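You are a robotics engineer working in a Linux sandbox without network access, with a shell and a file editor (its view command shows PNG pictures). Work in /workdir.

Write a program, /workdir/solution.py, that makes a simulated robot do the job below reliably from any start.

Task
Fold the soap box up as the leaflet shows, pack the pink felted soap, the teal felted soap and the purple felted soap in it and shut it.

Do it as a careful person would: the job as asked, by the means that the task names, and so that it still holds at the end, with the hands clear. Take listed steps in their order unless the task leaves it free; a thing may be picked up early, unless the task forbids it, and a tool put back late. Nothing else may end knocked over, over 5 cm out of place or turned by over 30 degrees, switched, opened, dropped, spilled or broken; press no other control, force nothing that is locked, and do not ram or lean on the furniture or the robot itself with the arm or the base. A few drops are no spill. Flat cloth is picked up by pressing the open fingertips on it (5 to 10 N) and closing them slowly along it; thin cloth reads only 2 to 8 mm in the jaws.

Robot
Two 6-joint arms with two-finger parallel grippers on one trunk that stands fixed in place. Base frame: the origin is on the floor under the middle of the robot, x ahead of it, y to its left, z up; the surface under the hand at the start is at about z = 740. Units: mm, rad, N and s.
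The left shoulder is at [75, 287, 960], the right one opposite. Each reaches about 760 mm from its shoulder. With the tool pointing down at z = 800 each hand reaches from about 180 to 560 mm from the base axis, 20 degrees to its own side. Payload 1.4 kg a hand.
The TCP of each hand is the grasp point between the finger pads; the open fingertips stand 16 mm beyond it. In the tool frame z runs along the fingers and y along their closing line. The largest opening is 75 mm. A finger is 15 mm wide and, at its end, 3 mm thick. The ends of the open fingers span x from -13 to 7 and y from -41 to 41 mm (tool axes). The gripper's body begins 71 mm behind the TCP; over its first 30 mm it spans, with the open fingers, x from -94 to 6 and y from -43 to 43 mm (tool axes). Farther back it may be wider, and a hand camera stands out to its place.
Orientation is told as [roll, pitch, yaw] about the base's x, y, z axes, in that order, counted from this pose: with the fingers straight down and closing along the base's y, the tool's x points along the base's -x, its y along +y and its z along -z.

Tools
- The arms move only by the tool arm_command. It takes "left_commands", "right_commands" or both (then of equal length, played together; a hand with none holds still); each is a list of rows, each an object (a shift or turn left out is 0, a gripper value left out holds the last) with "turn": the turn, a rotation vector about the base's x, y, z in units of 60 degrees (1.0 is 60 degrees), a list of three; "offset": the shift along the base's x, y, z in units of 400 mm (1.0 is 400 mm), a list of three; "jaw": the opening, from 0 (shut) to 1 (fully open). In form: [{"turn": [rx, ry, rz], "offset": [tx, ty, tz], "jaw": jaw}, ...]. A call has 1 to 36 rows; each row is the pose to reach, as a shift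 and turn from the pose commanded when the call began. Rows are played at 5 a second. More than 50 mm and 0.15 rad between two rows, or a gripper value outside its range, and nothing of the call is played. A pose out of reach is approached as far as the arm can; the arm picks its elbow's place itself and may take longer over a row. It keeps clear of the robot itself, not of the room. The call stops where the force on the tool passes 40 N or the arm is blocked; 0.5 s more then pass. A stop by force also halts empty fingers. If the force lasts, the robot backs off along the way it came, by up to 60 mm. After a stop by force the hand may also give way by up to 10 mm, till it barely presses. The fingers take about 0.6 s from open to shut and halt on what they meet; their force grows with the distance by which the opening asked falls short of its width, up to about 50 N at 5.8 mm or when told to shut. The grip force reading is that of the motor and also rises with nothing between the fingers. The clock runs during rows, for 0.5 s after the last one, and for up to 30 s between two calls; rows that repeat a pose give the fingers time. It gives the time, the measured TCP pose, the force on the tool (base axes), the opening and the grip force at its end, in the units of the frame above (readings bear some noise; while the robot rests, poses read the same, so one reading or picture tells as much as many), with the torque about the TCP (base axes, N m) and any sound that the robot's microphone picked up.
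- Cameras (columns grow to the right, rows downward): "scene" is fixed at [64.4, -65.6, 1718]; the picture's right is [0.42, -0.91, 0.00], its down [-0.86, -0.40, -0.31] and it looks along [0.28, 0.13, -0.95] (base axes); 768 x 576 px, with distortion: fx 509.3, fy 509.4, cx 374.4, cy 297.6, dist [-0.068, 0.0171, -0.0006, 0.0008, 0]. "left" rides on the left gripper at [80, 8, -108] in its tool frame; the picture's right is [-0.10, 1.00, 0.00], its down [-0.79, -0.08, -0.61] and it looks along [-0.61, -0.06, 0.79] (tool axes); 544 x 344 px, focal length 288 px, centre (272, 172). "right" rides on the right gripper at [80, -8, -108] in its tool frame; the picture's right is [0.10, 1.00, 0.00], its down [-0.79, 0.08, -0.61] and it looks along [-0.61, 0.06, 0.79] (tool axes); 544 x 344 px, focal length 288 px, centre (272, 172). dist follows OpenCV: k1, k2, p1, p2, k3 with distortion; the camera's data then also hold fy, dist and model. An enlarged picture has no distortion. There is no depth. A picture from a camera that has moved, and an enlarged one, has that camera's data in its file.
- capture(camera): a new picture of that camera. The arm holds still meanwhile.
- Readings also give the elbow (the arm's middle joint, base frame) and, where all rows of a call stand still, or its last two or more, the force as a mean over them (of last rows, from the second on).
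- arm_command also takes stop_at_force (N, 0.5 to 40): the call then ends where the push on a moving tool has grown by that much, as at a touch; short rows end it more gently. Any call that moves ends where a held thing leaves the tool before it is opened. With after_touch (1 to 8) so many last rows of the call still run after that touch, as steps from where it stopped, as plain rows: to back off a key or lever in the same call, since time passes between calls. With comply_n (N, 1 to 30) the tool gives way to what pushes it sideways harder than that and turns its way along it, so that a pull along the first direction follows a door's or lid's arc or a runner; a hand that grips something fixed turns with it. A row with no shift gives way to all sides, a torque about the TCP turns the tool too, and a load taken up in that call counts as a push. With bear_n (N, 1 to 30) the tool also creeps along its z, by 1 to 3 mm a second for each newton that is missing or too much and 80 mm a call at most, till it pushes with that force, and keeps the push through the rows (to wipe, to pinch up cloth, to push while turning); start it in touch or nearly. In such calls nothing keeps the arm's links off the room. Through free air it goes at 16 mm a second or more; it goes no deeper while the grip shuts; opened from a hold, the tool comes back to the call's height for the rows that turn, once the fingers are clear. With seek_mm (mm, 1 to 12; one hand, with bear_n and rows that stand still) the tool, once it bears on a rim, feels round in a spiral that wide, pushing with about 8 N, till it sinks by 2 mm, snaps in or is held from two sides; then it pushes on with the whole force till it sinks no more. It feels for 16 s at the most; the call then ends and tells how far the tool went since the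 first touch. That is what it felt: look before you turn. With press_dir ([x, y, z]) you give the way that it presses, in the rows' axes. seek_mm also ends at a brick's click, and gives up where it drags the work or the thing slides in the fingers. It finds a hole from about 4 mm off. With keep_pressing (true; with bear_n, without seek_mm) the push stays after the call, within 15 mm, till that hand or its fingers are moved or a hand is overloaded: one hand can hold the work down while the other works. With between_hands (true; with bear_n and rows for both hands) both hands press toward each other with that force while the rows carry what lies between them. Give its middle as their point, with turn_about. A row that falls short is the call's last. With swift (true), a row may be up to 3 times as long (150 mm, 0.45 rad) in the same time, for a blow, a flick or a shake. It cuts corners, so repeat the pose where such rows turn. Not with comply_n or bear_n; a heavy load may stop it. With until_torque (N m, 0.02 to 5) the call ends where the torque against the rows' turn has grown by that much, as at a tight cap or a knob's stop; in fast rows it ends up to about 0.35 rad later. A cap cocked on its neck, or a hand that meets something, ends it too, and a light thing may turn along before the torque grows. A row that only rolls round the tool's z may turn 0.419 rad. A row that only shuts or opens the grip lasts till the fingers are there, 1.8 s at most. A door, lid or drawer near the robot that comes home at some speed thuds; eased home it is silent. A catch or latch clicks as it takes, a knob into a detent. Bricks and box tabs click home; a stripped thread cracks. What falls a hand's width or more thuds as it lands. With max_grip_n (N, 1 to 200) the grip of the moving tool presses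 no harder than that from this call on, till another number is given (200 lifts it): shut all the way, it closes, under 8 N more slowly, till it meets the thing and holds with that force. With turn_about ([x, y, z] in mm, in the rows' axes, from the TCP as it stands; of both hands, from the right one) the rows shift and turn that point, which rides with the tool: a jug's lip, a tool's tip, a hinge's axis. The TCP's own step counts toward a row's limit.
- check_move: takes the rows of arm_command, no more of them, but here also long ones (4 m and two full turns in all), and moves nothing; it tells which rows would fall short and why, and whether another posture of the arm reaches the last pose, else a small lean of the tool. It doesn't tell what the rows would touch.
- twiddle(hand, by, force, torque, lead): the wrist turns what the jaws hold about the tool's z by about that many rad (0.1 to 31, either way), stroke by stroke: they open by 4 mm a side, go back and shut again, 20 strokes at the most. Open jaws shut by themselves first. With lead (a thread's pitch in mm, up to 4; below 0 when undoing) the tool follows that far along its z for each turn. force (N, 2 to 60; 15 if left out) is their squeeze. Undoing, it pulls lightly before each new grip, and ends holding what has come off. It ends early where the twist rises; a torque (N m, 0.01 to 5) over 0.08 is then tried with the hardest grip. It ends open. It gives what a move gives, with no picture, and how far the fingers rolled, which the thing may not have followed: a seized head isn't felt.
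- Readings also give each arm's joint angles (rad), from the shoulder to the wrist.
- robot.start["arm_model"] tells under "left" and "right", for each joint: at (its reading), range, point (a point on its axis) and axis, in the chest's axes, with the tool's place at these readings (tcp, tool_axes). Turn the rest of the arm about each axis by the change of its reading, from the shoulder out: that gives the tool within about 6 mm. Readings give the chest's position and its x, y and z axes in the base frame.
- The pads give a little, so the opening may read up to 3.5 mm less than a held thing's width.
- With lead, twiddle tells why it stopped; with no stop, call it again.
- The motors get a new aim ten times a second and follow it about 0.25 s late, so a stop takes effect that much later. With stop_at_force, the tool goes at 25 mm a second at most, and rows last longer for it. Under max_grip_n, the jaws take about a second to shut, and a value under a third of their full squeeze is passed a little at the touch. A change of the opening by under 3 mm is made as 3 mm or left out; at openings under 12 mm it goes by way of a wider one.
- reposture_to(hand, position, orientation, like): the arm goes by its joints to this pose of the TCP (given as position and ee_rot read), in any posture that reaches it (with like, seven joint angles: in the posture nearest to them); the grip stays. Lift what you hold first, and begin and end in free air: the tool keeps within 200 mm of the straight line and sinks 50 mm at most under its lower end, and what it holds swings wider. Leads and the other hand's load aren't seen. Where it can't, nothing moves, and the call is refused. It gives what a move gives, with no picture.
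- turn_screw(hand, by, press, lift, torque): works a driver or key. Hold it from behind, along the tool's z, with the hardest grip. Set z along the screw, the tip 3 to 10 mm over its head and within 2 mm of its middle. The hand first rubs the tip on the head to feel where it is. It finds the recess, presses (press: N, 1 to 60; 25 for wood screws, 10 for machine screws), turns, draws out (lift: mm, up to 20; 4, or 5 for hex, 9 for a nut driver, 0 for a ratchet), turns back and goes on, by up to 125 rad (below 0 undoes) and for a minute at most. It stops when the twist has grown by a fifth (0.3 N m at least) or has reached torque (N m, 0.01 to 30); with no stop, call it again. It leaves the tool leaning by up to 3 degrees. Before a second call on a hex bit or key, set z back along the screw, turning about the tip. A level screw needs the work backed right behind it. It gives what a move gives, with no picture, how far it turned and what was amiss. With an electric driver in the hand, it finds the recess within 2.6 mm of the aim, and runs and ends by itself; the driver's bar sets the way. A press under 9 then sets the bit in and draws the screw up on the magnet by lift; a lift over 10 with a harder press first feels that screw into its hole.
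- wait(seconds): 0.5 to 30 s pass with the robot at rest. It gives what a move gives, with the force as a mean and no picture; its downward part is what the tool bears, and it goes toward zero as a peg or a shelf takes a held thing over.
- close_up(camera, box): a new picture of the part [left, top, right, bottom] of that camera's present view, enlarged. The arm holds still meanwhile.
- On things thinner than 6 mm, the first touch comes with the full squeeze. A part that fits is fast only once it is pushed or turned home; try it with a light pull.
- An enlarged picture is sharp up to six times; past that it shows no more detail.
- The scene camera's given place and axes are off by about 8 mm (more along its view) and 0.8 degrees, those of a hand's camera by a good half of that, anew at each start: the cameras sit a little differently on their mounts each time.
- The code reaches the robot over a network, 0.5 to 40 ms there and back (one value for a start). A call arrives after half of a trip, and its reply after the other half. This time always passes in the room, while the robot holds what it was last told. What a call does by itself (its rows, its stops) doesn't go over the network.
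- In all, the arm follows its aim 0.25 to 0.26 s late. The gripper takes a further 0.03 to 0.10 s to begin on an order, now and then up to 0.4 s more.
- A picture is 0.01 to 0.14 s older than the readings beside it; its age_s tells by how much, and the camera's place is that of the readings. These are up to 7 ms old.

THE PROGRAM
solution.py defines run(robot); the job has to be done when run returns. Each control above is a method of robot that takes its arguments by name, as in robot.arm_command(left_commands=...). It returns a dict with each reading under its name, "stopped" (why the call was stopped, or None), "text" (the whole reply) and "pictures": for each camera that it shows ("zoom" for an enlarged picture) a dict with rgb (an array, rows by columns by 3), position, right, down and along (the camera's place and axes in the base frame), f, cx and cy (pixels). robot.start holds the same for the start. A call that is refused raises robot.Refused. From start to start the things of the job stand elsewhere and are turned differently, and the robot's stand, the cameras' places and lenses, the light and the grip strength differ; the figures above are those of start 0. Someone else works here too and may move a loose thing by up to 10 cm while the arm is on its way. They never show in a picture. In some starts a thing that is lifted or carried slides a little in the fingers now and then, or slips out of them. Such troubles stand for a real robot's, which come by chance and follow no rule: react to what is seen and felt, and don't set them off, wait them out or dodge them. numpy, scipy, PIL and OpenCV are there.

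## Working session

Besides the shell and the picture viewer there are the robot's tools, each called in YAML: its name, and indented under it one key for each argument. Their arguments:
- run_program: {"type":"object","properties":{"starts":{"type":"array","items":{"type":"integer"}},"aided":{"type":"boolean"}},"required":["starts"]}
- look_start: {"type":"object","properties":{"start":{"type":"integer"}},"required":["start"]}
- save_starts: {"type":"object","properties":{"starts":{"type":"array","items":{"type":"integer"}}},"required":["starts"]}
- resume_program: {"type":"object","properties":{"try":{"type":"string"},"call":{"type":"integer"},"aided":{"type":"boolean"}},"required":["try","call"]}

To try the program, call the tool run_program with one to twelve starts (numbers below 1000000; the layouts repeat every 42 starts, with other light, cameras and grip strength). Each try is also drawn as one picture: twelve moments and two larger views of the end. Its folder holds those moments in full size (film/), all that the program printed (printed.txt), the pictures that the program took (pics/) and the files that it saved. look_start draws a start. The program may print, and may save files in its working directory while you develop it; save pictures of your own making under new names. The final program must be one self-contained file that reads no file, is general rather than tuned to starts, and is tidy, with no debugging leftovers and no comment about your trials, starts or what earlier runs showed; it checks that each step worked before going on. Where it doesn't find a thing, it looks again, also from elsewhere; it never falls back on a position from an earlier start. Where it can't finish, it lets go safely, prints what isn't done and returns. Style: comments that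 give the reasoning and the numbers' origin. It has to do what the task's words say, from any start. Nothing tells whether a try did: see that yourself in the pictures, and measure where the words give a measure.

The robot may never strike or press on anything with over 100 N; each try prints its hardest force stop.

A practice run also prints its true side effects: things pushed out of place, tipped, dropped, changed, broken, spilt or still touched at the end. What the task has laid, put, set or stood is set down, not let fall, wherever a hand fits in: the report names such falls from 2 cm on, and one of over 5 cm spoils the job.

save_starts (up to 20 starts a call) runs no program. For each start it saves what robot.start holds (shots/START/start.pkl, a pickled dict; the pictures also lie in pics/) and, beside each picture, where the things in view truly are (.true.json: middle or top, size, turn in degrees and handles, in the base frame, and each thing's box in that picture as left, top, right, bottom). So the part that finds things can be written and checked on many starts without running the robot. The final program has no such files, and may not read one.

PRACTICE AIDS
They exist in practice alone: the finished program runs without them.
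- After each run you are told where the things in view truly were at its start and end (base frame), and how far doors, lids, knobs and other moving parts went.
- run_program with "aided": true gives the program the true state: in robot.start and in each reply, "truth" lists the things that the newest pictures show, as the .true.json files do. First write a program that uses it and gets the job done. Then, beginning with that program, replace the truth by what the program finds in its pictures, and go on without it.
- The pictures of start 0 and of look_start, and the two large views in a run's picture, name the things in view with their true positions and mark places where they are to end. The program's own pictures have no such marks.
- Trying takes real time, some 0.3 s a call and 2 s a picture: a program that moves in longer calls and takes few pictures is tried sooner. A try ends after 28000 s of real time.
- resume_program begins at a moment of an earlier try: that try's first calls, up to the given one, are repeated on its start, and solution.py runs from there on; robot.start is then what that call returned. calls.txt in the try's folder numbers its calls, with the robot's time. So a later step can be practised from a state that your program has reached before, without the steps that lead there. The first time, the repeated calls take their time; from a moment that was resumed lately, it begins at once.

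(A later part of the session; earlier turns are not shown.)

```bash
cd /workdir && cat src/a_geom.py
```

```text
import itertools

import cv2
import numpy as np
from scipy.ndimage import gaussian_filter, map_coordinates, maximum_filter1d
from scipy.optimize import least_squares
from scipy.spatial.transform import Rotation

HANDS = ("left", "right")
TABLE = 740.0
EX, EY, EZ = np.eye(3)


class GiveUp(Exception):
    """A step has failed and cannot be repaired."""


def vec(*x):
    return np.array(x, float)


def unit(x):
    return np.asarray(x, float) / np.linalg.norm(x)


def sin(deg):
    return np.sin(np.radians(deg))


def cos(deg):
    return np.cos(np.radians(deg))


def rot(rotvec):
    return cv2.Rodrigues(np.asarray(rotvec, float))[0]


def turn(axis, deg):
    return rot(np.asarray(axis, float) * np.radians(deg))


def rotvec(R):
    return Rotation.from_matrix(R).as_rotvec()


def aim(along, closing):
    """Tool axes for fingers that point `along` and close as near to `closing` as that allows."""
    z = unit(along)
    y = unit(closing - z * (z @ closing))
    return np.c_[np.cross(y, z), y, z]


# ---------------------------------------------------------------- the arms
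# Link lengths and ranges are those of robot.start["arm_model"], without its locked third joint.

SIDE = {"left": -1, "right": 1}
DOWN = np.diag([-1.0, 1, -1])
Q_MIN = vec(-2.583, -1.536, 0.035, -1.536, 0.035, -2.059)
Q_MAX = vec(3.019, 2.059, 3.054, 1.536, 3.107, 2.059)
Q_SQUARE = vec(0, 0, np.pi / 2, np.pi / 2, np.pi / 2, 0)
WRIST_TO_TCP = vec(44, 0, 166.3)


def shoulder(hand):
    return vec(60, -300 * SIDE[hand], 960)


def links(hand, q):
    """Place and axes of the six links; the last is the tool."""
    s, d = SIDE[hand], q - Q_SQUARE
    R1 = rot(EZ * s * d[0])
    R2 = R1 @ rot(EY * d[1])
    R3 = R2 @ rot(EY * d[2])
    R4 = R3 @ rot(EY * d[3])
    R5 = R4 @ rot(-EX * s * d[4])
    R6 = R5 @ rot(-EZ * s * d[5]) @ DOWN
    p1 = shoulder(hand)
    p2 = p1 + R1 @ [20, 0, 0]
    p3 = p2 + R2 @ [0, 0, 264]
    p4 = p3 + R3 @ [245, 0, 60]
    p5 = p4 + R4 @ [0, 0, -74]
    return [(p1, R1), (p2, R2), (p3, R3), (p4, R4), (p5, R5), (p5 + R6 @ WRIST_TO_TCP, R6)]


def forward(hand, q):
    return links(hand, q)[5]


def inverse(hand, p, R):
    """Joint angles (elbow up) for a tool pose, or None beyond the arm's length."""
    s = SIDE[hand]
    w = p - R @ WRIST_TO_TCP - shoulder(hand)
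    swing = np.arctan2(w[1], w[0])
    Q = rot(-EZ * swing) @ R @ DOWN
    pitch = np.arctan2(Q[0, 2], Q[2, 2])
    x = np.hypot(w[0], w[1]) - 20 + 74 * np.sin(pitch)
    z = w[2] + 74 * np.cos(pitch)
    k = (264 ** 2 + x * x + z * z - 245 ** 2 - 60 ** 2) / (2 * 264 * np.hypot(x, z))
    if abs(k) > 1:
        return None
    upper = np.arctan2(x, z) - np.arccos(k)
    fore = np.arctan2(x - 264 * np.sin(upper), z - 264 * np.cos(upper)) - np.arctan2(245, 60)
    lean, roll = np.arcsin(np.clip(-Q[1, 2], -1, 1)), np.arctan2(Q[1, 0], Q[1, 1])
    return Q_SQUARE + [s * swing, upper, fore - upper, pitch - fore, -s * lean, -s * roll]


def joint_room(q):
    """Radians to the nearest end of a joint's range."""
    return -1.0 if q is None else min((q - Q_MIN).min(), (Q_MAX - q).min())


def jacobian(hand, q, point):
    """Motion (mm, rad) of a point that rides with the tool, for each radian of each joint."""
    L, s = links(hand, q), SIDE[hand]
    axes = np.array([s * L[0][1][:, 2], L[1][1][:, 1], L[2][1][:, 1], L[3][1][:, 1],
                     -s * L[4][1][:, 0], -s * L[4][1][:, 2]])
    pivots = np.array([L[i][0] for i in (0, 1, 2, 3, 4, 4)])
    return np.c_[np.cross(axes, point - pivots), axes].T


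# ---------------------------------------------------------------- the blank
# Box frame: origin under the middle of the base, u (x) to the far side wall, v (y) to the lid.
# The outline was measured in enlarged pictures of the flat blank.

CARD = 2.7
HALF = 86.5
WALL = 47.0


def mirrored(outline):
    return [(-u, v) for u, v in outline[::-1]]


def symmetric(half):
    return half + mirrored(half)


# name: parent, a point on the crease, the crease's axis (folding up is positive), outline
PANELS = {
    "base": (None, None, None, symmetric([(HALF, -HALF), (HALF, HALF)])),
    "front": ("base", (0, -HALF), (-1, 0), symmetric([(88, -133.5), (88, -HALF)])),
    "top": ("front", (0, -133.5), (-1, 0), symmetric([(84, -140.5), (84, -133.5)])),
    "inner": ("top", (0, -140.5), (-1, 0),
              symmetric([(31, -185), (32, -188), (63, -188), (64, -185), (80.6, -185), (83.8, -140.5)])),
    "back": ("base", (0, HALF), (1, 0), symmetric([(86, HALF), (86, 133.5)])),
    "lid": ("back", (0, 133.5), (1, 0), symmetric([(82, 133.5), (82, 295.5), (76.5, 297)])),
    "flap": ("lid", (0, 297), (1, 0), symmetric([(76.5, 297), (65.5, 334)])),
}
for _name, _s in (("far", 1), ("near", -1)):
    _own = (lambda outline: outline) if _s > 0 else mirrored
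    PANELS[_name] = ("base", (HALF * _s, 0), (0, -_s),
                     _own([(HALF, -83.2), (133.4, -83.2), (133.4, 83.2), (HALF, 83.2)]))
    PANELS[_name + " front ear"] = (_name, (0, -83.2), (-1, 0), _own(
        [(89.3, -83.2), (89.3, -142.9), (121.4, -142.9), (131.4, -122.5), (131.4, -83.2)]))
    PANELS[_name + " back ear"] = (_name, (0, 83.2), (1, 0), _own(
        [(89.3, 83.2), (131.4, 83.2), (131.4, 117.5), (121, 137.1), (89.3, 137.1)]))
    PANELS[_name + " wing"] = ("lid", (82 * _s, 0), (0, -_s), _own(
        [(82, 138.4), (90.5, 140.4), (99, 146.3), (106.2, 154.6), (112.9, 166), (120.7, 182),
         (120.7, 273.3), (82, 288.5)]))
SLOTS = [[(29, -81.7), (29, -77.7), (66, -77.7), (66, -81.7)]]
SLOTS.append(mirrored(SLOTS[0]))
NAMES = list(PANELS)


def lineage(name):
    """The creases between the base and a panel."""
    return [] if name == "base" else lineage(PANELS[name][0]) + [name]


def inside(outline, x):
    """Which of the points x lie in the polygon."""
    a = np.asarray(outline, float)
    b = np.roll(a, -1, 0)
    u, v = x[:, :1], x[:, 1:2]
    rise = np.where(b[:, 1] == a[:, 1], 1e-9, b[:, 1] - a[:, 1])
    crossed = ((a[:, 1] > v) != (b[:, 1] > v)) & (u < a[:, 0] + (v - a[:, 1]) * (b[:, 0] - a[:, 0]) / rise)
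    return crossed.sum(1) % 2 == 1


class Box:
    """Where the blank lies and how far each crease is folded (degrees)."""

    def __init__(self, xy, yaw, angles=None):
        self.xy, self.yaw = vec(*xy), float(yaw)
        self.angles = dict.fromkeys(NAMES[1:], 0.0) | (angles or {})

    def changed(self, angles=None):
        return Box(self.xy, self.yaw, self.angles | (angles or {}))

    @property
    def R(self):
        return turn(EZ, self.yaw)

    def world(self, x):
        return np.asarray(x, float) @ self.R.T + [*self.xy, TABLE]

    def local(self, x):
        return (np.asarray(x, float) - [*self.xy, TABLE]) @ self.R

    def placed(self):
        """For each panel, the turn and shift that take its flat coordinates into the base frame."""
        out = {"base": (self.R, vec(*self.xy, TABLE))}
        for name in NAMES[1:]:
            parent, point, axis, _ = PANELS[name]
            R, pivot = turn([*axis, 0], self.angles[name]), vec(*point, CARD / 2)
            Rp, tp = out[parent]
            out[name] = Rp @ R, Rp @ (pivot - R @ pivot) + tp
        return out

    def point(self, name, u, v):
        """Box coordinates of the point of a panel that lay at u, v in the flat blank."""
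        R, t = self.placed()[name]
        return self.local(R @ [u, v, CARD / 2] + t)
```

```bash
cd /workdir && cat src/b_see.py
```

```text
# ---------------------------------------------------------------- seeing the card

def edge_samples(step=3.0):
    """Points along the panels' borders: panel, place, outward normal and, on a crease, its name."""
    rows = []
    for name, outline in [(n, PANELS[n][3]) for n in NAMES] + [("base", s) for s in SLOTS]:
        corners = np.array(outline, float)
        for a, b in zip(corners, np.roll(corners, -1, 0)):
            length = np.linalg.norm(b - a)
            along = (b - a) / length
            normal = vec(along[1], -along[0])
            for s in np.arange(2, length - 1.9, step):
                x = a + along * s
                met = [n for n in NAMES if outline not in SLOTS and inside(PANELS[n][3], (x + normal * 0.4)[None])[0]]
                crease = 0 if not met else NAMES.index(name if PANELS[name][0] == met[0] else met[0])
                rows.append([NAMES.index(name), *x, *normal, crease])
    rows = np.array(rows)
    return rows[:, 0].astype(int), rows[:, 1:3], rows[:, 3:5], rows[:, 5].astype(int)


EDGE_PANEL, EDGE_AT, EDGE_OUT, EDGE_CREASE = edge_samples()
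MOVES_WITH = {n: np.array([n in lineage(m) for m in NAMES]) for n in NAMES[1:]}


# The unknowns: the box's x, y and yaw; for each arm six joint offsets and its camera's shift and
# turn on the mount; the same shift and turn for the scene camera.
ERRORS = {"left": slice(3, 15), "right": slice(15, 27), "scene": slice(27, 33)}
UNKNOWNS = 33


class View:
    """A picture and its camera: "scene", or a hand's with the joint readings q."""

    def __init__(self, picture, camera, q=None, flex=0):
        self.camera, self.q = camera, None if q is None else q + flex
        self.rgb = np.asarray(picture["rgb"], np.float32)
        self.focal = vec(picture["f"], picture.get("fy", picture["f"]))
        self.centre = vec(picture["cx"], picture["cy"])
        self.dist = picture.get("dist")
        u, _, vt = np.linalg.svd(np.array([picture["right"], picture["down"], picture["along"]], float).T)
        self.p, self.R = vec(*picture["position"]), u @ vt
        p, R = (np.zeros(3), np.eye(3)) if q is None else forward(camera, q)
        self.mount = R.T @ (self.p - p), R.T @ self.R
        smooth = gaussian_filter(self.rgb, (0.7, 0.7, 0))
        # Red less green is above zero on card and below on the table, in light and in shade.
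        self.tan = smooth[..., 0] - smooth[..., 1]
        self.light = smooth[..., 0] + smooth[..., 1] + 8

    def correct(self, state, jitter=np.zeros(6)):
        """Puts the camera where the known errors have it; returns how it moves with each of them."""
        errors = state[ERRORS[self.camera]]
        p, R = (np.zeros(3), np.eye(3)) if self.q is None else forward(self.camera, self.q + errors[:6])
        self.p = p + R @ (self.mount[0] + errors[-6:-3]) + jitter[:3]
        self.R = rot(jitter[3:]) @ R @ rot(errors[-3:]) @ self.mount[1]
        on_mount = np.kron(np.eye(2), R)
        return on_mount if self.q is None else np.c_[jacobian(self.camera, self.q, self.p), on_mount]

    def project(self, x):
        c = (x - self.p) @ self.R
        n = c[..., :2] / np.maximum(c[..., 2:], 10)
        if self.dist is not None:
            k1, k2, p1, p2, k3 = self.dist
            a, b = n[..., 0], n[..., 1]
            r = np.minimum(a * a + b * b, 1.5)
            gain = 1 + k1 * r + k2 * r * r + k3 * r ** 3
            n = np.stack([a * gain + 2 * p1 * a * b + p2 * (r + 2 * a * a),
                          b * gain + p1 * (r + 2 * b * b) + 2 * p2 * a * b], -1)
        return self.centre + self.focal * n

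    def sample(self, image, px):
        return map_coordinates(image, [px[..., 1], px[..., 0]], order=1, cval=np.nan)


def visible_edges(box, view, only=None):
    """The card's contour in a view: panel, place, pixel, outward normal and whether card lies behind."""
    placed = box.placed()
    eye = view.p
    R = np.array([placed[n][0] for n in NAMES])[EDGE_PANEL]
    t = np.array([placed[n][1] for n in NAMES])[EDGE_PANEL]
    face = R[:, :, 2]
    x = np.einsum("nij,nj->ni", R[:, :, :2], EDGE_AT) + face * CARD / 2 + t
    out = np.einsum("nij,nj->ni", R[:, :, :2], EDGE_OUT)
    # A crease only makes a contour once it is well folded.
    fold = vec(90, *(box.angles[n] for n in NAMES[1:]))[EDGE_CREASE]
    keep = (fold > 40) & (True if only is None else only[EDGE_PANEL])
    panel, x, out, face, cut = EDGE_PANEL[keep], x[keep], out[keep], face[keep], EDGE_CREASE[keep] == 0
    # Of the two corners of a cut, the contour is the one that stands out as seen from the camera.
    facing = np.sign(((eye - x) * face).sum(1))
    open_cut = ((eye - x) * out).sum(1) > 0
    x = x + face * (facing * np.where(open_cut, -0.6, 1) * CARD / 2)[:, None]
    px = view.project(x)
    along = np.cross(face, out)
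    tangent = view.project(x + along) - px
    normal = tangent[:, ::-1] * [1, -1] / (np.linalg.norm(tangent, axis=1)[:, None] + 1e-9)
    outward = ((view.project(x + out) - px) * normal).sum(1)
    normal *= np.sign(outward)[:, None]
    # Follow the ray just outside the contour: card before it hides it, card behind it backs it.
    aside = np.cross(along, x - eye)
    aside *= (np.sign((aside * out).sum(1)) / np.linalg.norm(aside, axis=1))[:, None]
    ray = x + aside * np.where(cut, 1.2, 2.5)[:, None] - eye
    reach = np.linalg.norm(ray, axis=1)
    hidden, backed = np.zeros((2, len(x)), bool)
    for i, name in enumerate(NAMES):
        Rn, tn = placed[name]
        e, d = (eye - tn) @ Rn, ray @ Rn
        s = (CARD / 2 - e[2]) / (d[:, 2] + 1e-9)
        hit = e[:2] + d[:, :2] * s[:, None]
        met = inside(PANELS[name][3], hit) & (s > 0) & (panel != i)
        if name == "base":
            met &= ~inside(SLOTS[0], hit) & ~inside(SLOTS[1], hit)
        hidden |= met & ((s - 1) * reach < 4)
        backed |= met
    h, w = view.tan.shape
    ok = ~hidden & (px > 3).all(1) & (px < [w - 4, h - 4]).all(1) & ((x - eye) @ view.R[:, 2] > 40)
    return panel[ok], x[ok], px[ok], normal[ok], backed[ok]


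def edge_strength(view, px, normal, backed, reach):
    """How much like the card's contour the picture is, in half pixels along each normal (0 to 1)."""
    offsets = np.arange(-reach - 2, reach + 2.01, 0.5)
    line = px[:, None] + normal[:, None] * offsets[:, None]
    tan, light = view.sample(view.tan, line), view.sample(view.light, line)
    hue = tan / light
    own, other = hue[:, :-8], hue[:, 8:]
    on_table = (tan[:, 2:-6] - tan[:, 6:-2]) / light[:, :-8] / 0.10 * (own > 0.03) * (other < -0.025)
    on_card = abs(np.log(light[:, 2:-6] / light[:, 6:-2])) / 0.25 * (own > 0.04) * (other > 0.04)
    return offsets[4:-4], np.nan_to_num(np.where(backed[:, None], on_card, on_table))


def match_edges(box, view, reach, only=None):
    """Contour points and how far outward (px) the picture has them."""
    panel, x, px, normal, backed = visible_edges(box, view, only)
    offsets, strength = edge_strength(view, px, normal, backed, reach)
    rows = np.arange(len(px))
    k = (strength * (1 - 0.4 * abs(offsets) / reach))[:, 1:-1].argmax(1) + 1
    a, b, c = strength[rows, k - 1], strength[rows, k], strength[rows, k + 1]
    shift = offsets[k] + 0.5 * np.clip((a - c) / (2 * np.minimum(a - 2 * b + c, -1e-6)), -1, 1)
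    ok = b > 0.3
    return panel[ok], x[ok], px[ok], normal[ok], shift[ok], backed[ok]


def agreement(box, views, only=None, reach=1.5):
    """Number of contour points that the pictures bear out, and of those that should show."""
    found = total = 0
    for view in views:
        _, _, px, normal, backed = visible_edges(box, view, only)
        if len(px):
            strength = edge_strength(view, px, normal, backed, reach)[1].max(1)
            found += (np.minimum(strength / 0.6, 1) * np.where(backed, 0.6, 1)).sum()
            total += np.where(backed, 0.6, 1).sum()
    return found, total


def finger_tips(view):
    """Pixels of the two open fingertips: the tops of the dark shapes that rise into the picture."""
    tips = []
    for left, right in ((150, 255), (290, 395)):
        light = view.light[95:215, left:right]
        dark = (light < 0.55 * np.percentile(light, 85)) & (abs(view.tan[95:215, left:right]) < 0.07 * light + 3)
        count, labels = cv2.connectedComponents(cv2.morphologyEx(dark.astype(np.uint8), cv2.MORPH_OPEN, np.ones((3, 3))))
        finger = labels == np.bincount(labels[-1], dark[-1], count)[1:].argmax() + 1 if count > 1 else dark
        rows, columns = np.nonzero(finger)
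        if not len(rows):
            return None
        top = rows <= rows.min() + 2
        column = columns[top].mean()
        # The end is where the brightness is half way from the finger's to the background's.
        down = np.arange(rows.min() - 4, rows.min() + 4.01, 0.1) + 95
        profile = view.sample(view.light, np.c_[down * 0 + column + left, down])
        tips.append([column + left, down[np.argmax(profile < (profile[0] + profile[-1]) / 2)]])
    return np.array(tips)


class Belief:
    """A Kalman filter of the unknowns, and the creases' angles."""

    def __init__(self):
        arm = np.r_[np.radians([1, 1.5, 2, 2.5, 2, 2.5]), 4.5, 3.5, 4.5, np.radians([0.5] * 3)]
        self.state = np.zeros(UNKNOWNS)
        self.cov = np.diag(np.r_[10, 10, 0.05, arm, arm, [9] * 3, np.radians([0.9] * 3)] ** 2)
        self.angles = dict.fromkeys(NAMES[1:], 0.0)

    @property
    def box(self):
        return Box(self.state[:2], np.degrees(self.state[2]), self.angles)

    def put(self, box):
        self.state[:3], self.angles = [*box.xy, np.radians(box.yaw)], dict(box.angles)

    def copy(self):
        other = Belief()
        other.state, other.cov, other.angles = self.state.copy(), self.cov.copy(), dict(self.angles)
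        return other

    def loosen(self, mm, deg):
        """The box may have moved by about this much."""
        self.cov[:3, :3] += np.diag(vec(mm, mm, np.radians(deg)) ** 2)

    def offsets(self, hand):
        return self.state[ERRORS[hand]][:6]

    def learn_mount(self, view, tips):
        """The fingertips' pixels tell how the camera really sits on the hand."""
        part = np.arange(UNKNOWNS)[ERRORS[view.camera]][6:]

        def pixels(state):
            view.correct(state)
            p, R = forward(view.camera, view.q + state[ERRORS[view.camera]][:6])
            return view.project(vec([6, -39, 15.3], [6, 39, 15.3]) @ R.T + p).ravel()

        J = np.zeros((4, UNKNOWNS))
        start = self.state.copy()
        for _ in range(3):
            now = pixels(self.state)
            for i in part:
                J[:, i] = (pixels(self.state + np.eye(UNKNOWNS)[i] * 1e-3) - now) / 1e-3
            gain = self.cov @ J.T @ np.linalg.inv(J @ self.cov @ J.T + np.eye(4) * 0.5 ** 2)
            self.state = start + gain @ (tips.ravel() - now + J @ (self.state - start))
        self.cov -= gain @ J @ self.cov

    def fitted(self, views, folds=None, reaches=(10, 6, 4, 3, 3), jitter=1.0, only=None):
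        """The belief after fitting the card's contour in the views.

        `folds` tells for some creases by how many degrees they may be off. Each view may be off by
        a further `jitter` mm and 0.15 degrees as many times: the play that joint offsets leave.
        """
        folds = folds or {}
        first = UNKNOWNS + len(folds)
        size = first + 6 * len(views)
        prior = np.zeros((size, size))
        prior[:UNKNOWNS, :UNKNOWNS] = np.linalg.inv(self.cov)
        play = np.tile(np.repeat([jitter, np.radians(0.15) * jitter], 3), len(views))
        prior[UNKNOWNS:, UNKNOWNS:] = np.diag(np.r_[np.radians(list(folds.values())), play] ** -2)
        change, new = np.zeros(size), self.copy()
        for reach in reaches:
            box = new.box
            placed = box.placed()
            J, shifts, trust = [], [], []
            for i, view in enumerate(views):
                own = slice(first + 6 * i, first + 6 * i + 6)
                moves = view.correct(new.state, change[own])
                panel, x, px, normal, shift, backed = match_edges(box, view, reach, only)
                g = np.stack([((view.project(x + e) - px) * normal).sum(1) for e in (EX, EY, EZ)], 1)
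                rows = np.zeros((len(x), size))
                rows[:, :2], rows[:, 2] = g[:, :2], np.cross(x - placed["base"][1], g)[:, 2]
                for j, name in enumerate(folds):
                    R, t = placed[name]
                    pivot, axis = R @ [*PANELS[name][1], CARD / 2] + t, R @ [*PANELS[name][2], 0]
                    rows[:, UNKNOWNS + j] = np.cross(x - pivot, g) @ axis * MOVES_WITH[name][panel]
                rows[:, own] = -np.c_[g, np.cross(x - view.p, g)]
                rows[:, ERRORS[view.camera]] = rows[:, own] @ moves
                J.append(rows)
                shifts.append(shift)
                # Neighbouring points err together: each counts as good to 1.5 px, card on card to 3 px.
                trust.append(np.where(backed, 3.0, 1.5) ** -2)
            J, shifts, trust = np.vstack(J), np.concatenate(shifts), np.concatenate(trust)
            step = np.zeros(size)
            for scale in np.geomspace(reach, max(reach / 6, 1), 8):
                weight = trust / (1 + ((shifts - J @ step) / scale) ** 2) ** 2
                information = J.T @ (J * weight[:, None]) + prior
                step = np.linalg.solve(information, J.T @ (weight * shifts) - prior @ change)
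            change += step
            new.state = self.state + change[:UNKNOWNS]
            for name, angle in zip(folds, change[UNKNOWNS:first]):
                new.angles[name] = self.angles[name] + np.degrees(angle)
        for i, view in enumerate(views):
            view.correct(new.state, change[first + 6 * i:first + 6 * i + 6])
        new.cov = np.linalg.inv(information)[:UNKNOWNS, :UNKNOWNS]
        return new

    def shifted_to_fit(self, views, only, mm, deg):
        """The belief with the box at the best of a grid of places, judged by the panels `only`."""
        steps = [np.linspace(-k, k, n) for k, n in ((mm, 25), (mm, 25), (np.radians(deg), 11))]
        grid = np.array(list(itertools.product(*steps)))
        score, box = -2 * ((grid / grid.max(0)) ** 2).sum(1), self.box
        for view in views:
            view.correct(self.state)
            _, x, px, normal, backed = visible_edges(box, view, only)
            if len(x):
                g = np.stack([((view.project(x + e) - px) * normal).sum(1) for e in (EX, EY, EZ)], 1)
                shift = grid @ np.c_[g[:, :2], np.cross(x - box.world([0, 0, 0]), g)[:, 2]].T
                reach = int(min(abs(shift).max(), 70)) + 1
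                strength = maximum_filter1d(np.minimum(edge_strength(view, px, normal, backed, reach)[1], 0.6), 9)
                k = np.clip(np.rint(2 * (shift + reach)).astype(int), 0, 4 * reach)
                score += strength[np.arange(len(x)), k] @ np.where(backed, 0.4, 1)
        new = self.copy()
        new.state[:3] += grid[score.argmax()]
        return new

    def best_angle(self, views, name, low, high):
        """The angle of a crease that the views bear out best."""
        def merit(angle):
            found, total = agreement(self.box.changed({name: angle}), views, MOVES_WITH[name], 2.0)
            return found - 0.3 * total

        for view in views:
            view.correct(self.state)
        return max(np.arange(low, high + 0.1, 3), key=merit)

    def followed(self, views, ranges, mm=20, deg=5):
        """The belief after the box has moved a little and the creases in `ranges` (low, high) have changed."""
        still = ~np.any([MOVES_WITH[name] for name in ranges] + [np.zeros(len(NAMES), bool)], 0)
        new = self.shifted_to_fit(views, still, mm, deg)
        new.loosen(mm / 3, deg / 3)
        if ranges:
            rough = new.fitted(views, reaches=(6, 4, 3), only=still)
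            for name, (low, high) in ranges.items():
                new.angles[name] = rough.angles[name] = rough.best_angle(views, name, low, high)
            new.state[:3] = rough.state[:3]
        return new.fitted(views, dict.fromkeys(ranges, 4), reaches=(6, 4, 3, 3))
```

```bash
cd /workdir && cat src/c_move.py src/d_fold.py
```

```text
# ---------------------------------------------------------------- moving

# N m per radian by which a joint falls short of its command, and the degrees that friction eats.
STIFFNESS = vec(76, 76, 76, 9, 9, 9)
FRICTION = np.radians([0.25, 0.6, 0.5, 0.3, 0.25, 0.25])
TIP = 16.0
ANSWER = 0.7
OTHER = dict(zip(HANDS, HANDS[::-1]))
PARKED = {h: inverse(h, vec(200, -480 * SIDE[h], 1000), turn(EZ, -60 * SIDE[h]) @ DOWN) for h in HANDS}


def beads(a, b, radius, count):
    return [[*(vec(*a) + (vec(*b) - a) * f), radius] for f in np.linspace(0, 1, count)]


def arm_spheres(hand, q, opening=75):
    """Spheres (x, y, z, radius) that fill an arm; the last eight are the fingers."""
    y = opening / 2
    tool = beads([-20, 0, -115], [80, -8 * SIDE[hand], -108], 10, 6)
    tool += [[90, -8 * SIDE[hand], -120, 22], [-80, 0, -110, 20]]
    for x in (-12, -44, -78):
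        tool += beads([x, -28, -82], [x, 28, -82], 21, 3) + beads([x, -y - 10, -62], [x, y + 10, -62], 19, 2)
    for k in (-1, 1):
        tool += [[-3, k * (y + 1), 8, 8], [-5, k * (y + 3), -10, 11], [-8, k * (y + 6), -32, 15],
                 [-32, k * (y + 6), -35, 16]]
    shapes = [beads([0, 0, 0], [0, 0, 264], 42, 6),
              beads([0, 0, 0], [50, 0, 60], 48, 2) + beads([60, 0, 60], [215, 0, 60], 36, 5),
              beads([0, 0, 0], [35, 0, 0], 44, 2) + beads([62, 0, -40], [80, 0, -76], 42, 2),
              beads([0, 0, 0], [0, 0, -60], 38, 3), tool]
    return np.vstack([np.c_[np.array(s)[:, :3] @ R.T + p, np.array(s)[:, 3]]
                      for s, (p, R) in zip(shapes, links(hand, q)[1:])])


def body_room(spheres):
    """Distance of wrist and hand from where the controller stops them before the robot's own body."""
    s = spheres[13:]
    return (s[:, 0] - s[:, 3] - np.where(s[:, 2] - s[:, 3] < 880, 160, 135)).min()


def gap(a, b):
    """Least distance between two sets of spheres."""
    return (np.linalg.norm(a[:, None, :3] - b[None, :, :3], axis=2) - a[:, None, 3] - b[None, :, 3]).min()


def panel_grid(name):
    corners = np.array(PANELS[name][3], float)
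    axes = [np.linspace(lo + 0.5, hi - 0.5, int((hi - lo) / 14) + 2) for lo, hi in zip(corners.min(0), corners.max(0))]
    grid = np.array(list(itertools.product(*axes)))
    grid = np.vstack([grid[inside(corners, grid)], corners])
    return np.c_[grid, np.full(len(grid), CARD / 2)]


PANEL_GRIDS = {name: panel_grid(name) for name in NAMES}


def card_points(box, names=NAMES):
    placed = box.placed()
    return np.vstack([PANEL_GRIDS[n] @ placed[n][0].T + placed[n][1] for n in names])


def card_spheres(box, names=NAMES):
    """The raised parts of the card, as small spheres."""
    x = card_points(box, names)
    x = x[x[:, 2] > TABLE + 6]
    return np.c_[x, np.full(len(x), 2.0)]


class Pose:
    """The tool point `at` lies at x, with tool axes R, and pushes with `force`; all in the base frame."""

    def __init__(self, x, R, at=(0, 0, TIP), force=(0, 0, 0)):
        self.x, self.R, self.at, self.force = vec(*x), R, vec(*at), vec(*force)

    def shifted(self, by, force=(0, 0, 0)):
        return Pose(self.x + by, self.R, self.at, force)

    def pushing(self, force):
        return Pose(self.x, self.R, self.at, force)

    def toward(self, other, f):
        start = self.x + self.R @ (other.at - self.at)
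        return Pose(start + (other.x - start) * f, rot(rotvec(other.R @ self.R.T) * f) @ self.R, other.at,
                    self.force + (other.force - self.force) * f)

    def joints(self, hand):
        return inverse(hand, self.x - self.R @ self.at, self.R)

    def command(self, hand):
        """The joints are springs: aiming past the pose by torque over stiffness gives the force."""
        q = self.joints(hand)
        if q is None:
            raise GiveUp("a pose is out of reach")
        return q + jacobian(hand, q, self.x)[:3].T @ self.force / 1000 / STIFFNESS


class Rig:
    """The robot, moved in true places: the belief's joint offsets are taken out of every command."""

    def __init__(self, robot):
        self.robot, self.reading, self.belief = robot, robot.start, Belief()
        self.fixtures, self.holder = np.array([[2000.0, 0, 0, 1]]), None
        self.scene = View(robot.start["pictures"]["scene"], "scene")
        self.jaw = {h: self.opening(h) for h in HANDS}
        self.sent, self.asked, self.lead, self.goal = {}, {}, {}, {}
        self.resume(PARKED)

    def resume(self, joints=None):
        """Rows count from the last command, which a stop replaces: an absolute move makes it known again."""
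        for h in HANDS:
            q = self.read_joints(h) if joints is None else joints[h]
            p, R = self.sent[h] = forward(h, q)
            self.reading = self.robot.reposture_to(
                hand=h, position=p.tolist(), orientation=Rotation.from_matrix(R @ DOWN).as_euler("xyz").tolist(),
                like=np.insert(q, 2, 0).tolist())
            self.asked[h], self.lead[h] = q, np.zeros(6)
            self.goal[h] = Pose(*forward(h, self.aimed(h)), at=(0, 0, 0))
        self.holder = None

    def read_joints(self, hand):
        return np.array(self.reading[hand + "_joint angles"])[[0, 1, 3, 4, 5, 6]]

    def aimed(self, hand):
        return self.asked[hand] + self.belief.offsets(hand)

    def flex(self, hand):
        """Under load the links give by a further 8 % of what the motors give, which no reading shows."""
        return 0.08 * (self.read_joints(hand) - self.asked[hand])

    def joints(self, hand):
        return self.read_joints(hand) + self.belief.offsets(hand) + self.flex(hand)

    def pose(self, hand, at=(0, 0, TIP)):
        p, R = forward(hand, self.joints(hand))
        return Pose(p + R @ at, R, at)

    def push(self, hand, at):
        """The force at a tool point that would explain how far it has stayed behind its command."""
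        q = self.joints(hand)
        J = jacobian(hand, q, self.pose(hand, at).x)[:3]
        return 1000 * np.linalg.solve(J / STIFFNESS @ J.T, J @ (self.aimed(hand) - q))

    def opening(self, hand):
        return self.reading[hand + "_gripper_width"]

    def look(self, camera):
        picture = self.robot.capture(camera=camera)["pictures"][camera]
        return View(picture, camera, self.read_joints(camera), self.flex(camera))

    def overview(self, points=None):
        """The scene camera's picture, enlarged round these points (else round the card)."""
        if points is None:
            points = card_points(self.belief.box)
        self.scene.correct(self.belief.state)
        px = self.scene.project(points)
        box = np.clip([px.min(0) - 18, px.max(0) + 18], 0, self.scene.tan.shape[::-1]).astype(int)
        return View(self.robot.close_up(camera="scene", box=box.ravel().tolist())["pictures"]["zoom"], "scene")

    def play(self, paths, jaws=None, **options):
        """Plays rows of true joint angles; False if they were stopped."""
        rows = []
        for i in range(max(map(len, paths.values()))):
            # Rows of 38 mm and 0.11 rad at the most, so that with the lead they stay in 50 mm and 0.15 rad.
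            count = 1
            for h, path in paths.items():
                fine = [forward(h, q) for q in np.linspace(self.aimed(h), path[i], 5)]
                count = max(count, *(int(4 * max(np.linalg.norm(p1 - p0) / 38, np.linalg.norm(rotvec(R1 @ R0.T)) / 0.11)) + 1
                                     for (p0, R0), (p1, R1) in zip(fine, fine[1:])))
            for left in range(count, 0, -1):
                rows.append({h: (*self.command(h, self.aimed(h) + (path[i] - self.aimed(h)) / left),
                                 {"jaw": jaws[h][i] / 75} if jaws and h in jaws else {}) for h, path in paths.items()})
        for i in range(0, len(rows), 36):
            call = {}
            for h in paths:
                p0, R0 = self.sent[h]
                call[h + "_commands"] = [
                    {"offset": ((p - p0) / 400).tolist(), "turn": (rotvec(R @ R0.T) / (np.pi / 3)).tolist()} | jaw
                    for p, R, jaw in (row[h] for row in rows[i:i + 36])]
                self.sent[h] = rows[i:i + 36][-1][h][:2]
            self.reading = self.robot.arm_command(**call, **options)
            if "out of reach" in self.reading["text"]:
                raise GiveUp("a row fell short")
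            if self.reading["stopped"]:
                self.resume()
                return False
        return True

    def command(self, hand, q):
        """The tool pose to ask for. A joint stays behind by its friction, so the command leads by that much."""
        lead = self.lead[hand]
        self.lead[hand] = lead + np.clip(2 * (q - self.aimed(hand)), np.minimum(-FRICTION - lead, 0),
                                         np.maximum(FRICTION - lead, 0))
        order = np.clip(q - self.belief.offsets(hand) + self.lead[hand], Q_MIN + 0.01, Q_MAX - 0.01)
        self.asked[hand] = order - self.lead[hand]
        return forward(hand, order)

    def follow(self, hand, steps, jaws=None, **options):
        """Plays one row for each pose and opening.

        If the other hand holds the card down, it answers every level push with the opposite one.
        """
        paths = {hand: [step.command(hand) for step in steps]}
        if self.holder == OTHER[hand]:
            hold = self.goal[self.holder]
            paths[self.holder] = [hold.pushing(hold.force - step.force * [1, 1, 0] * ANSWER).command(self.holder)
                                  for step in steps]
        self.goal[hand] = steps[-1]
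        if jaws is not None:
            self.jaw[hand] = jaws[-1]
        return self.play(paths, None if jaws is None else {hand: np.clip(jaws, 0, 75)}, **options)

    def move(self, hand, *poses, speed=12, rate=4, jaw=None, **options):
        """Straight moves through the poses, at most `speed` mm and `rate` degrees a row."""
        steps = []
        for start, pose in zip((self.goal[hand], *poses), poses):
            (p0, R0), (p1, R1) = forward(hand, start.command(hand)), forward(hand, pose.command(hand))
            turned = np.degrees(np.linalg.norm(rotvec(R1 @ R0.T)))
            count = int(max(np.linalg.norm(p1 - p0) / speed, turned / rate)) + 1
            steps += [start.toward(pose, (k + 1) / count) for k in range(count)]
        jaws = None if jaw is None else np.linspace(self.jaw[hand], jaw, len(steps) + 1)[1:]
        return self.follow(hand, steps, jaws, **options)

    def grip(self, hand, opening, force=200, rows=3):
        """Works the fingers alone: such a call isn't stopped when the card turns between them."""
        self.jaw[hand] = opening
        self.reading = self.robot.arm_command(**{hand + "_commands": [{"jaw": opening / 75}] * rows}, max_grip_n=force)
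        if self.reading["stopped"]:
            self.resume()
        return self.opening(hand)

    def settle(self, hand, within=0.8):
        """In free air: adds to the command what the joints have fallen short by."""
        goal = self.goal[hand]
        for _ in range(4):
            if np.linalg.norm(self.pose(hand, goal.at).x - goal.x) < within:
                return
            short = self.aimed(hand) - self.joints(hand)
            self.lead[hand] = np.clip(self.lead[hand] + short, -3 * FRICTION, 3 * FRICTION)
            self.play({hand: [self.aimed(hand)]})

    def clearance(self, hand, q, obstacles, opening=75):
        """Distance of an arm from the table, the robot's trunk and the obstacles."""
        s = arm_spheres(hand, q, opening)
        low = s[13:][s[13:, 2] - s[13:, 3] < 900]
        trunk = (low[:, 0] - low[:, 3]).min() - 130 if len(low) else 100
        return min((s[:, 2] - s[:, 3]).min() - TABLE, trunk, gap(s, obstacles))

    def obstacles(self, hand, names=NAMES):
        other = OTHER[hand]
        arm = arm_spheres(other, self.joints(other), self.opening(other)) + [0, 0, 0, 12]
        return np.vstack([self.fixtures, card_spheres(self.belief.box, names), arm])

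    def travel(self, hand, target):
        """Goes by the joints to a pose or joint angles, round whatever is in the way."""
        end = target.joints(hand) if isinstance(target, Pose) else target
        if joint_room(end) < 0:
            raise GiveUp("a pose is out of reach")
        obstacles, opening, dice = self.obstacles(hand), max(self.opening(hand), 20), np.random.default_rng(0)

        def room(q):
            return self.clearance(hand, q, obstacles, opening) if joint_room(q) >= 0 else -1000

        def shifted(q, by, back=0):
            p, R = forward(hand, q)
            return inverse(hand, p + by - R[:, 2] * back, R)

        def way_out(q):
            """Small steps from a tight place, each the one that gains the most room."""
            way = [q]
            while room(q) < 24 and len(way) < 14:
                q = max([shifted(q, EZ * 10), shifted(q, 0, 10), *(q + dice.normal(0, 0.018, (30, 6)))], key=room)
                if room(q) > room(way[-1]):
                    way.append(q)
                else:
                    break
            return way

        first, last = way_out(self.joints(hand)), way_out(end)[::-1]
        a, b = first[-1], last[0]
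        need = min(20, room(a) - 4, room(b) - 4)

        def free(a, b):
            return all(room(q) >= need for q in np.linspace(a, b, int(abs(b - a).max() / 0.05) + 2)[1:-1])

        def routes():
            yield []
            for height in (40, 90, 150):
                yield [shifted(a, EZ * height), shifted(b, EZ * height)]
            for k in range(400):
                up = [shifted(q, EZ * dice.uniform(0, 120) + dice.normal(0, 25, 3), dice.uniform(0, 60)) for q in (a, b)]
                middle = PARKED[hand] if k % 8 == 0 else (a + b) / 2 + dice.normal(0, 0.35, 6) - [0, 0.3, 0, 0, 0, 0]
                yield [up[0] if k % 3 else a, middle, up[1] if k % 5 else b]

        for route in routes():
            stops = [a, *route, b]
            if all(joint_room(q) > 0.08 and room(q) >= need for q in route) and all(map(free, stops, stops[1:])):
                break
        else:
            raise GiveUp("no free way for the " + hand + " arm")
        self.goal[hand] = target if isinstance(target, Pose) else Pose(*forward(hand, end), at=(0, 0, 0))
        if not self.play({hand: [*first[1:], *route, *last, end]}):
            raise GiveUp("the " + hand + " arm met something on its way")


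# ---------------------------------------------------------------- choosing the arms' places

def ease(hand, poses, obstacles, opening=75):
    """How well an arm can take these poses: the least of its margins, each scaled to millimetres."""
    margins, shapes = [], []
    for pose in poses:
        q = pose.joints(hand)
        if joint_room(q) < 0:
            return -1000, None
        loaded = pose.command(hand)
        s = arm_spheres(hand, q, opening)
        # A straight elbow (its reading under 0.4) has neither reach nor stiffness to spare.
        margins += [200 * (min(joint_room(loaded), joint_room(q), q[2] - 0.4) - 0.03),
                    body_room(arm_spheres(hand, loaded, opening)),
                    (s[:-8, 2] - s[:-8, 3]).min() - TABLE, gap(s[:-8], obstacles)]
        shapes.append(s)
    return min(margins), np.vstack(shapes)


class Hinge:
    """Poses astride a crease whose parent lies on the table."""

    def __init__(self, name, along, flip, lean=0):
        _, point, axis, outline = PANELS[name]
        self.name, self.flip, self.lean = name, flip, lean
        self.axis = vec(*axis, 0)
        self.out = np.cross(EZ, self.axis)
        self.origin = vec(*point, 0) + abs(self.axis) * along
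        self.width = 0.5 * inside(outline, (self.origin + np.arange(0.25, 170, 0.5)[:, None] * self.out)[:, :2]).sum()

    def pose(self, box, inward, up, roll, opening, press=0, share=0, shove=0):
        """The inner fingertip is `inward` of the crease and the hand rolled that way.

        `share` is the part of the press that the outer fingertip bears.
        """
        R = box.R @ turn(self.axis, roll) @ turn(self.out, self.lean) @ aim(-EZ, self.out * self.flip)
        tip = vec(-7 * np.sign(round(R[2, 0], 1)), -self.flip * opening / 2, TIP)
        aside = vec(0, self.flip * opening * share, 0)
        return Pose(box.world(self.origin - self.out * inward + EZ * up) + R @ aside, R, tip + aside,
                    -EZ * press - box.R @ self.out * shove)


class Corner:
    """Poses in which one fingertip pins the flat wall beside an ear while the other pushes the ear round."""

    def __init__(self, name, flip, lean, middle):
        side, (_, v), _, outline = PANELS[name]
        self.name, self.flip, self.lean, self.middle = name, flip, lean, middle
        u = PANELS[side][1][0]
        self.origin, self.out, self.inward = vec(u, v, 0), EY * np.sign(v), -EX * np.sign(u)
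        self.length = abs(np.array(outline)[:, 1] - v).max()
        # The pinning finger stands clear of the ear's end, half way round its path.
        self.pin = self.origin + self.way(middle) * (self.length + 13)

    def way(self, angle):
        return self.out * cos(angle) + self.inward * sin(angle)

    def pose(self, box, angle, up=1.5, press=0):
        """The pose and opening with which the ear stands at `angle`."""
        push, roll = self.way(angle + 90), np.interp(angle - self.middle, [-62, -12, 48], [3.5, 7, 16])
        touch = self.origin + self.way(angle) * (42 - 8 * ((angle - self.middle) / 75) ** 2)
        line = touch - self.pin
        for _ in range(3):
            # The fingertip is 14 mm wide and 4 mm thick.
            along = unit(line) @ push
            line = touch - push * (CARD / 2 + 7 * np.sqrt(1 - along ** 2) + 4 * max(along, 0)) - self.pin
        closing = unit(line) * cos(roll) + EZ * sin(roll)
        opening = min(np.linalg.norm(line) / cos(roll), 75)
        trailing = np.sign(np.cross(self.inward, self.out)[2])
        R = box.R @ turn(closing, self.lean * trailing) @ aim(-EZ + closing * closing[2], closing * self.flip)
        tip = vec(-7 * np.sign(round(R[2, 0], 1)), -self.flip * opening / 2, TIP)
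        return Pose(box.world(self.pin + EZ * up) + R[:, 0] * tip[0], R, tip, -EZ * press), opening
```

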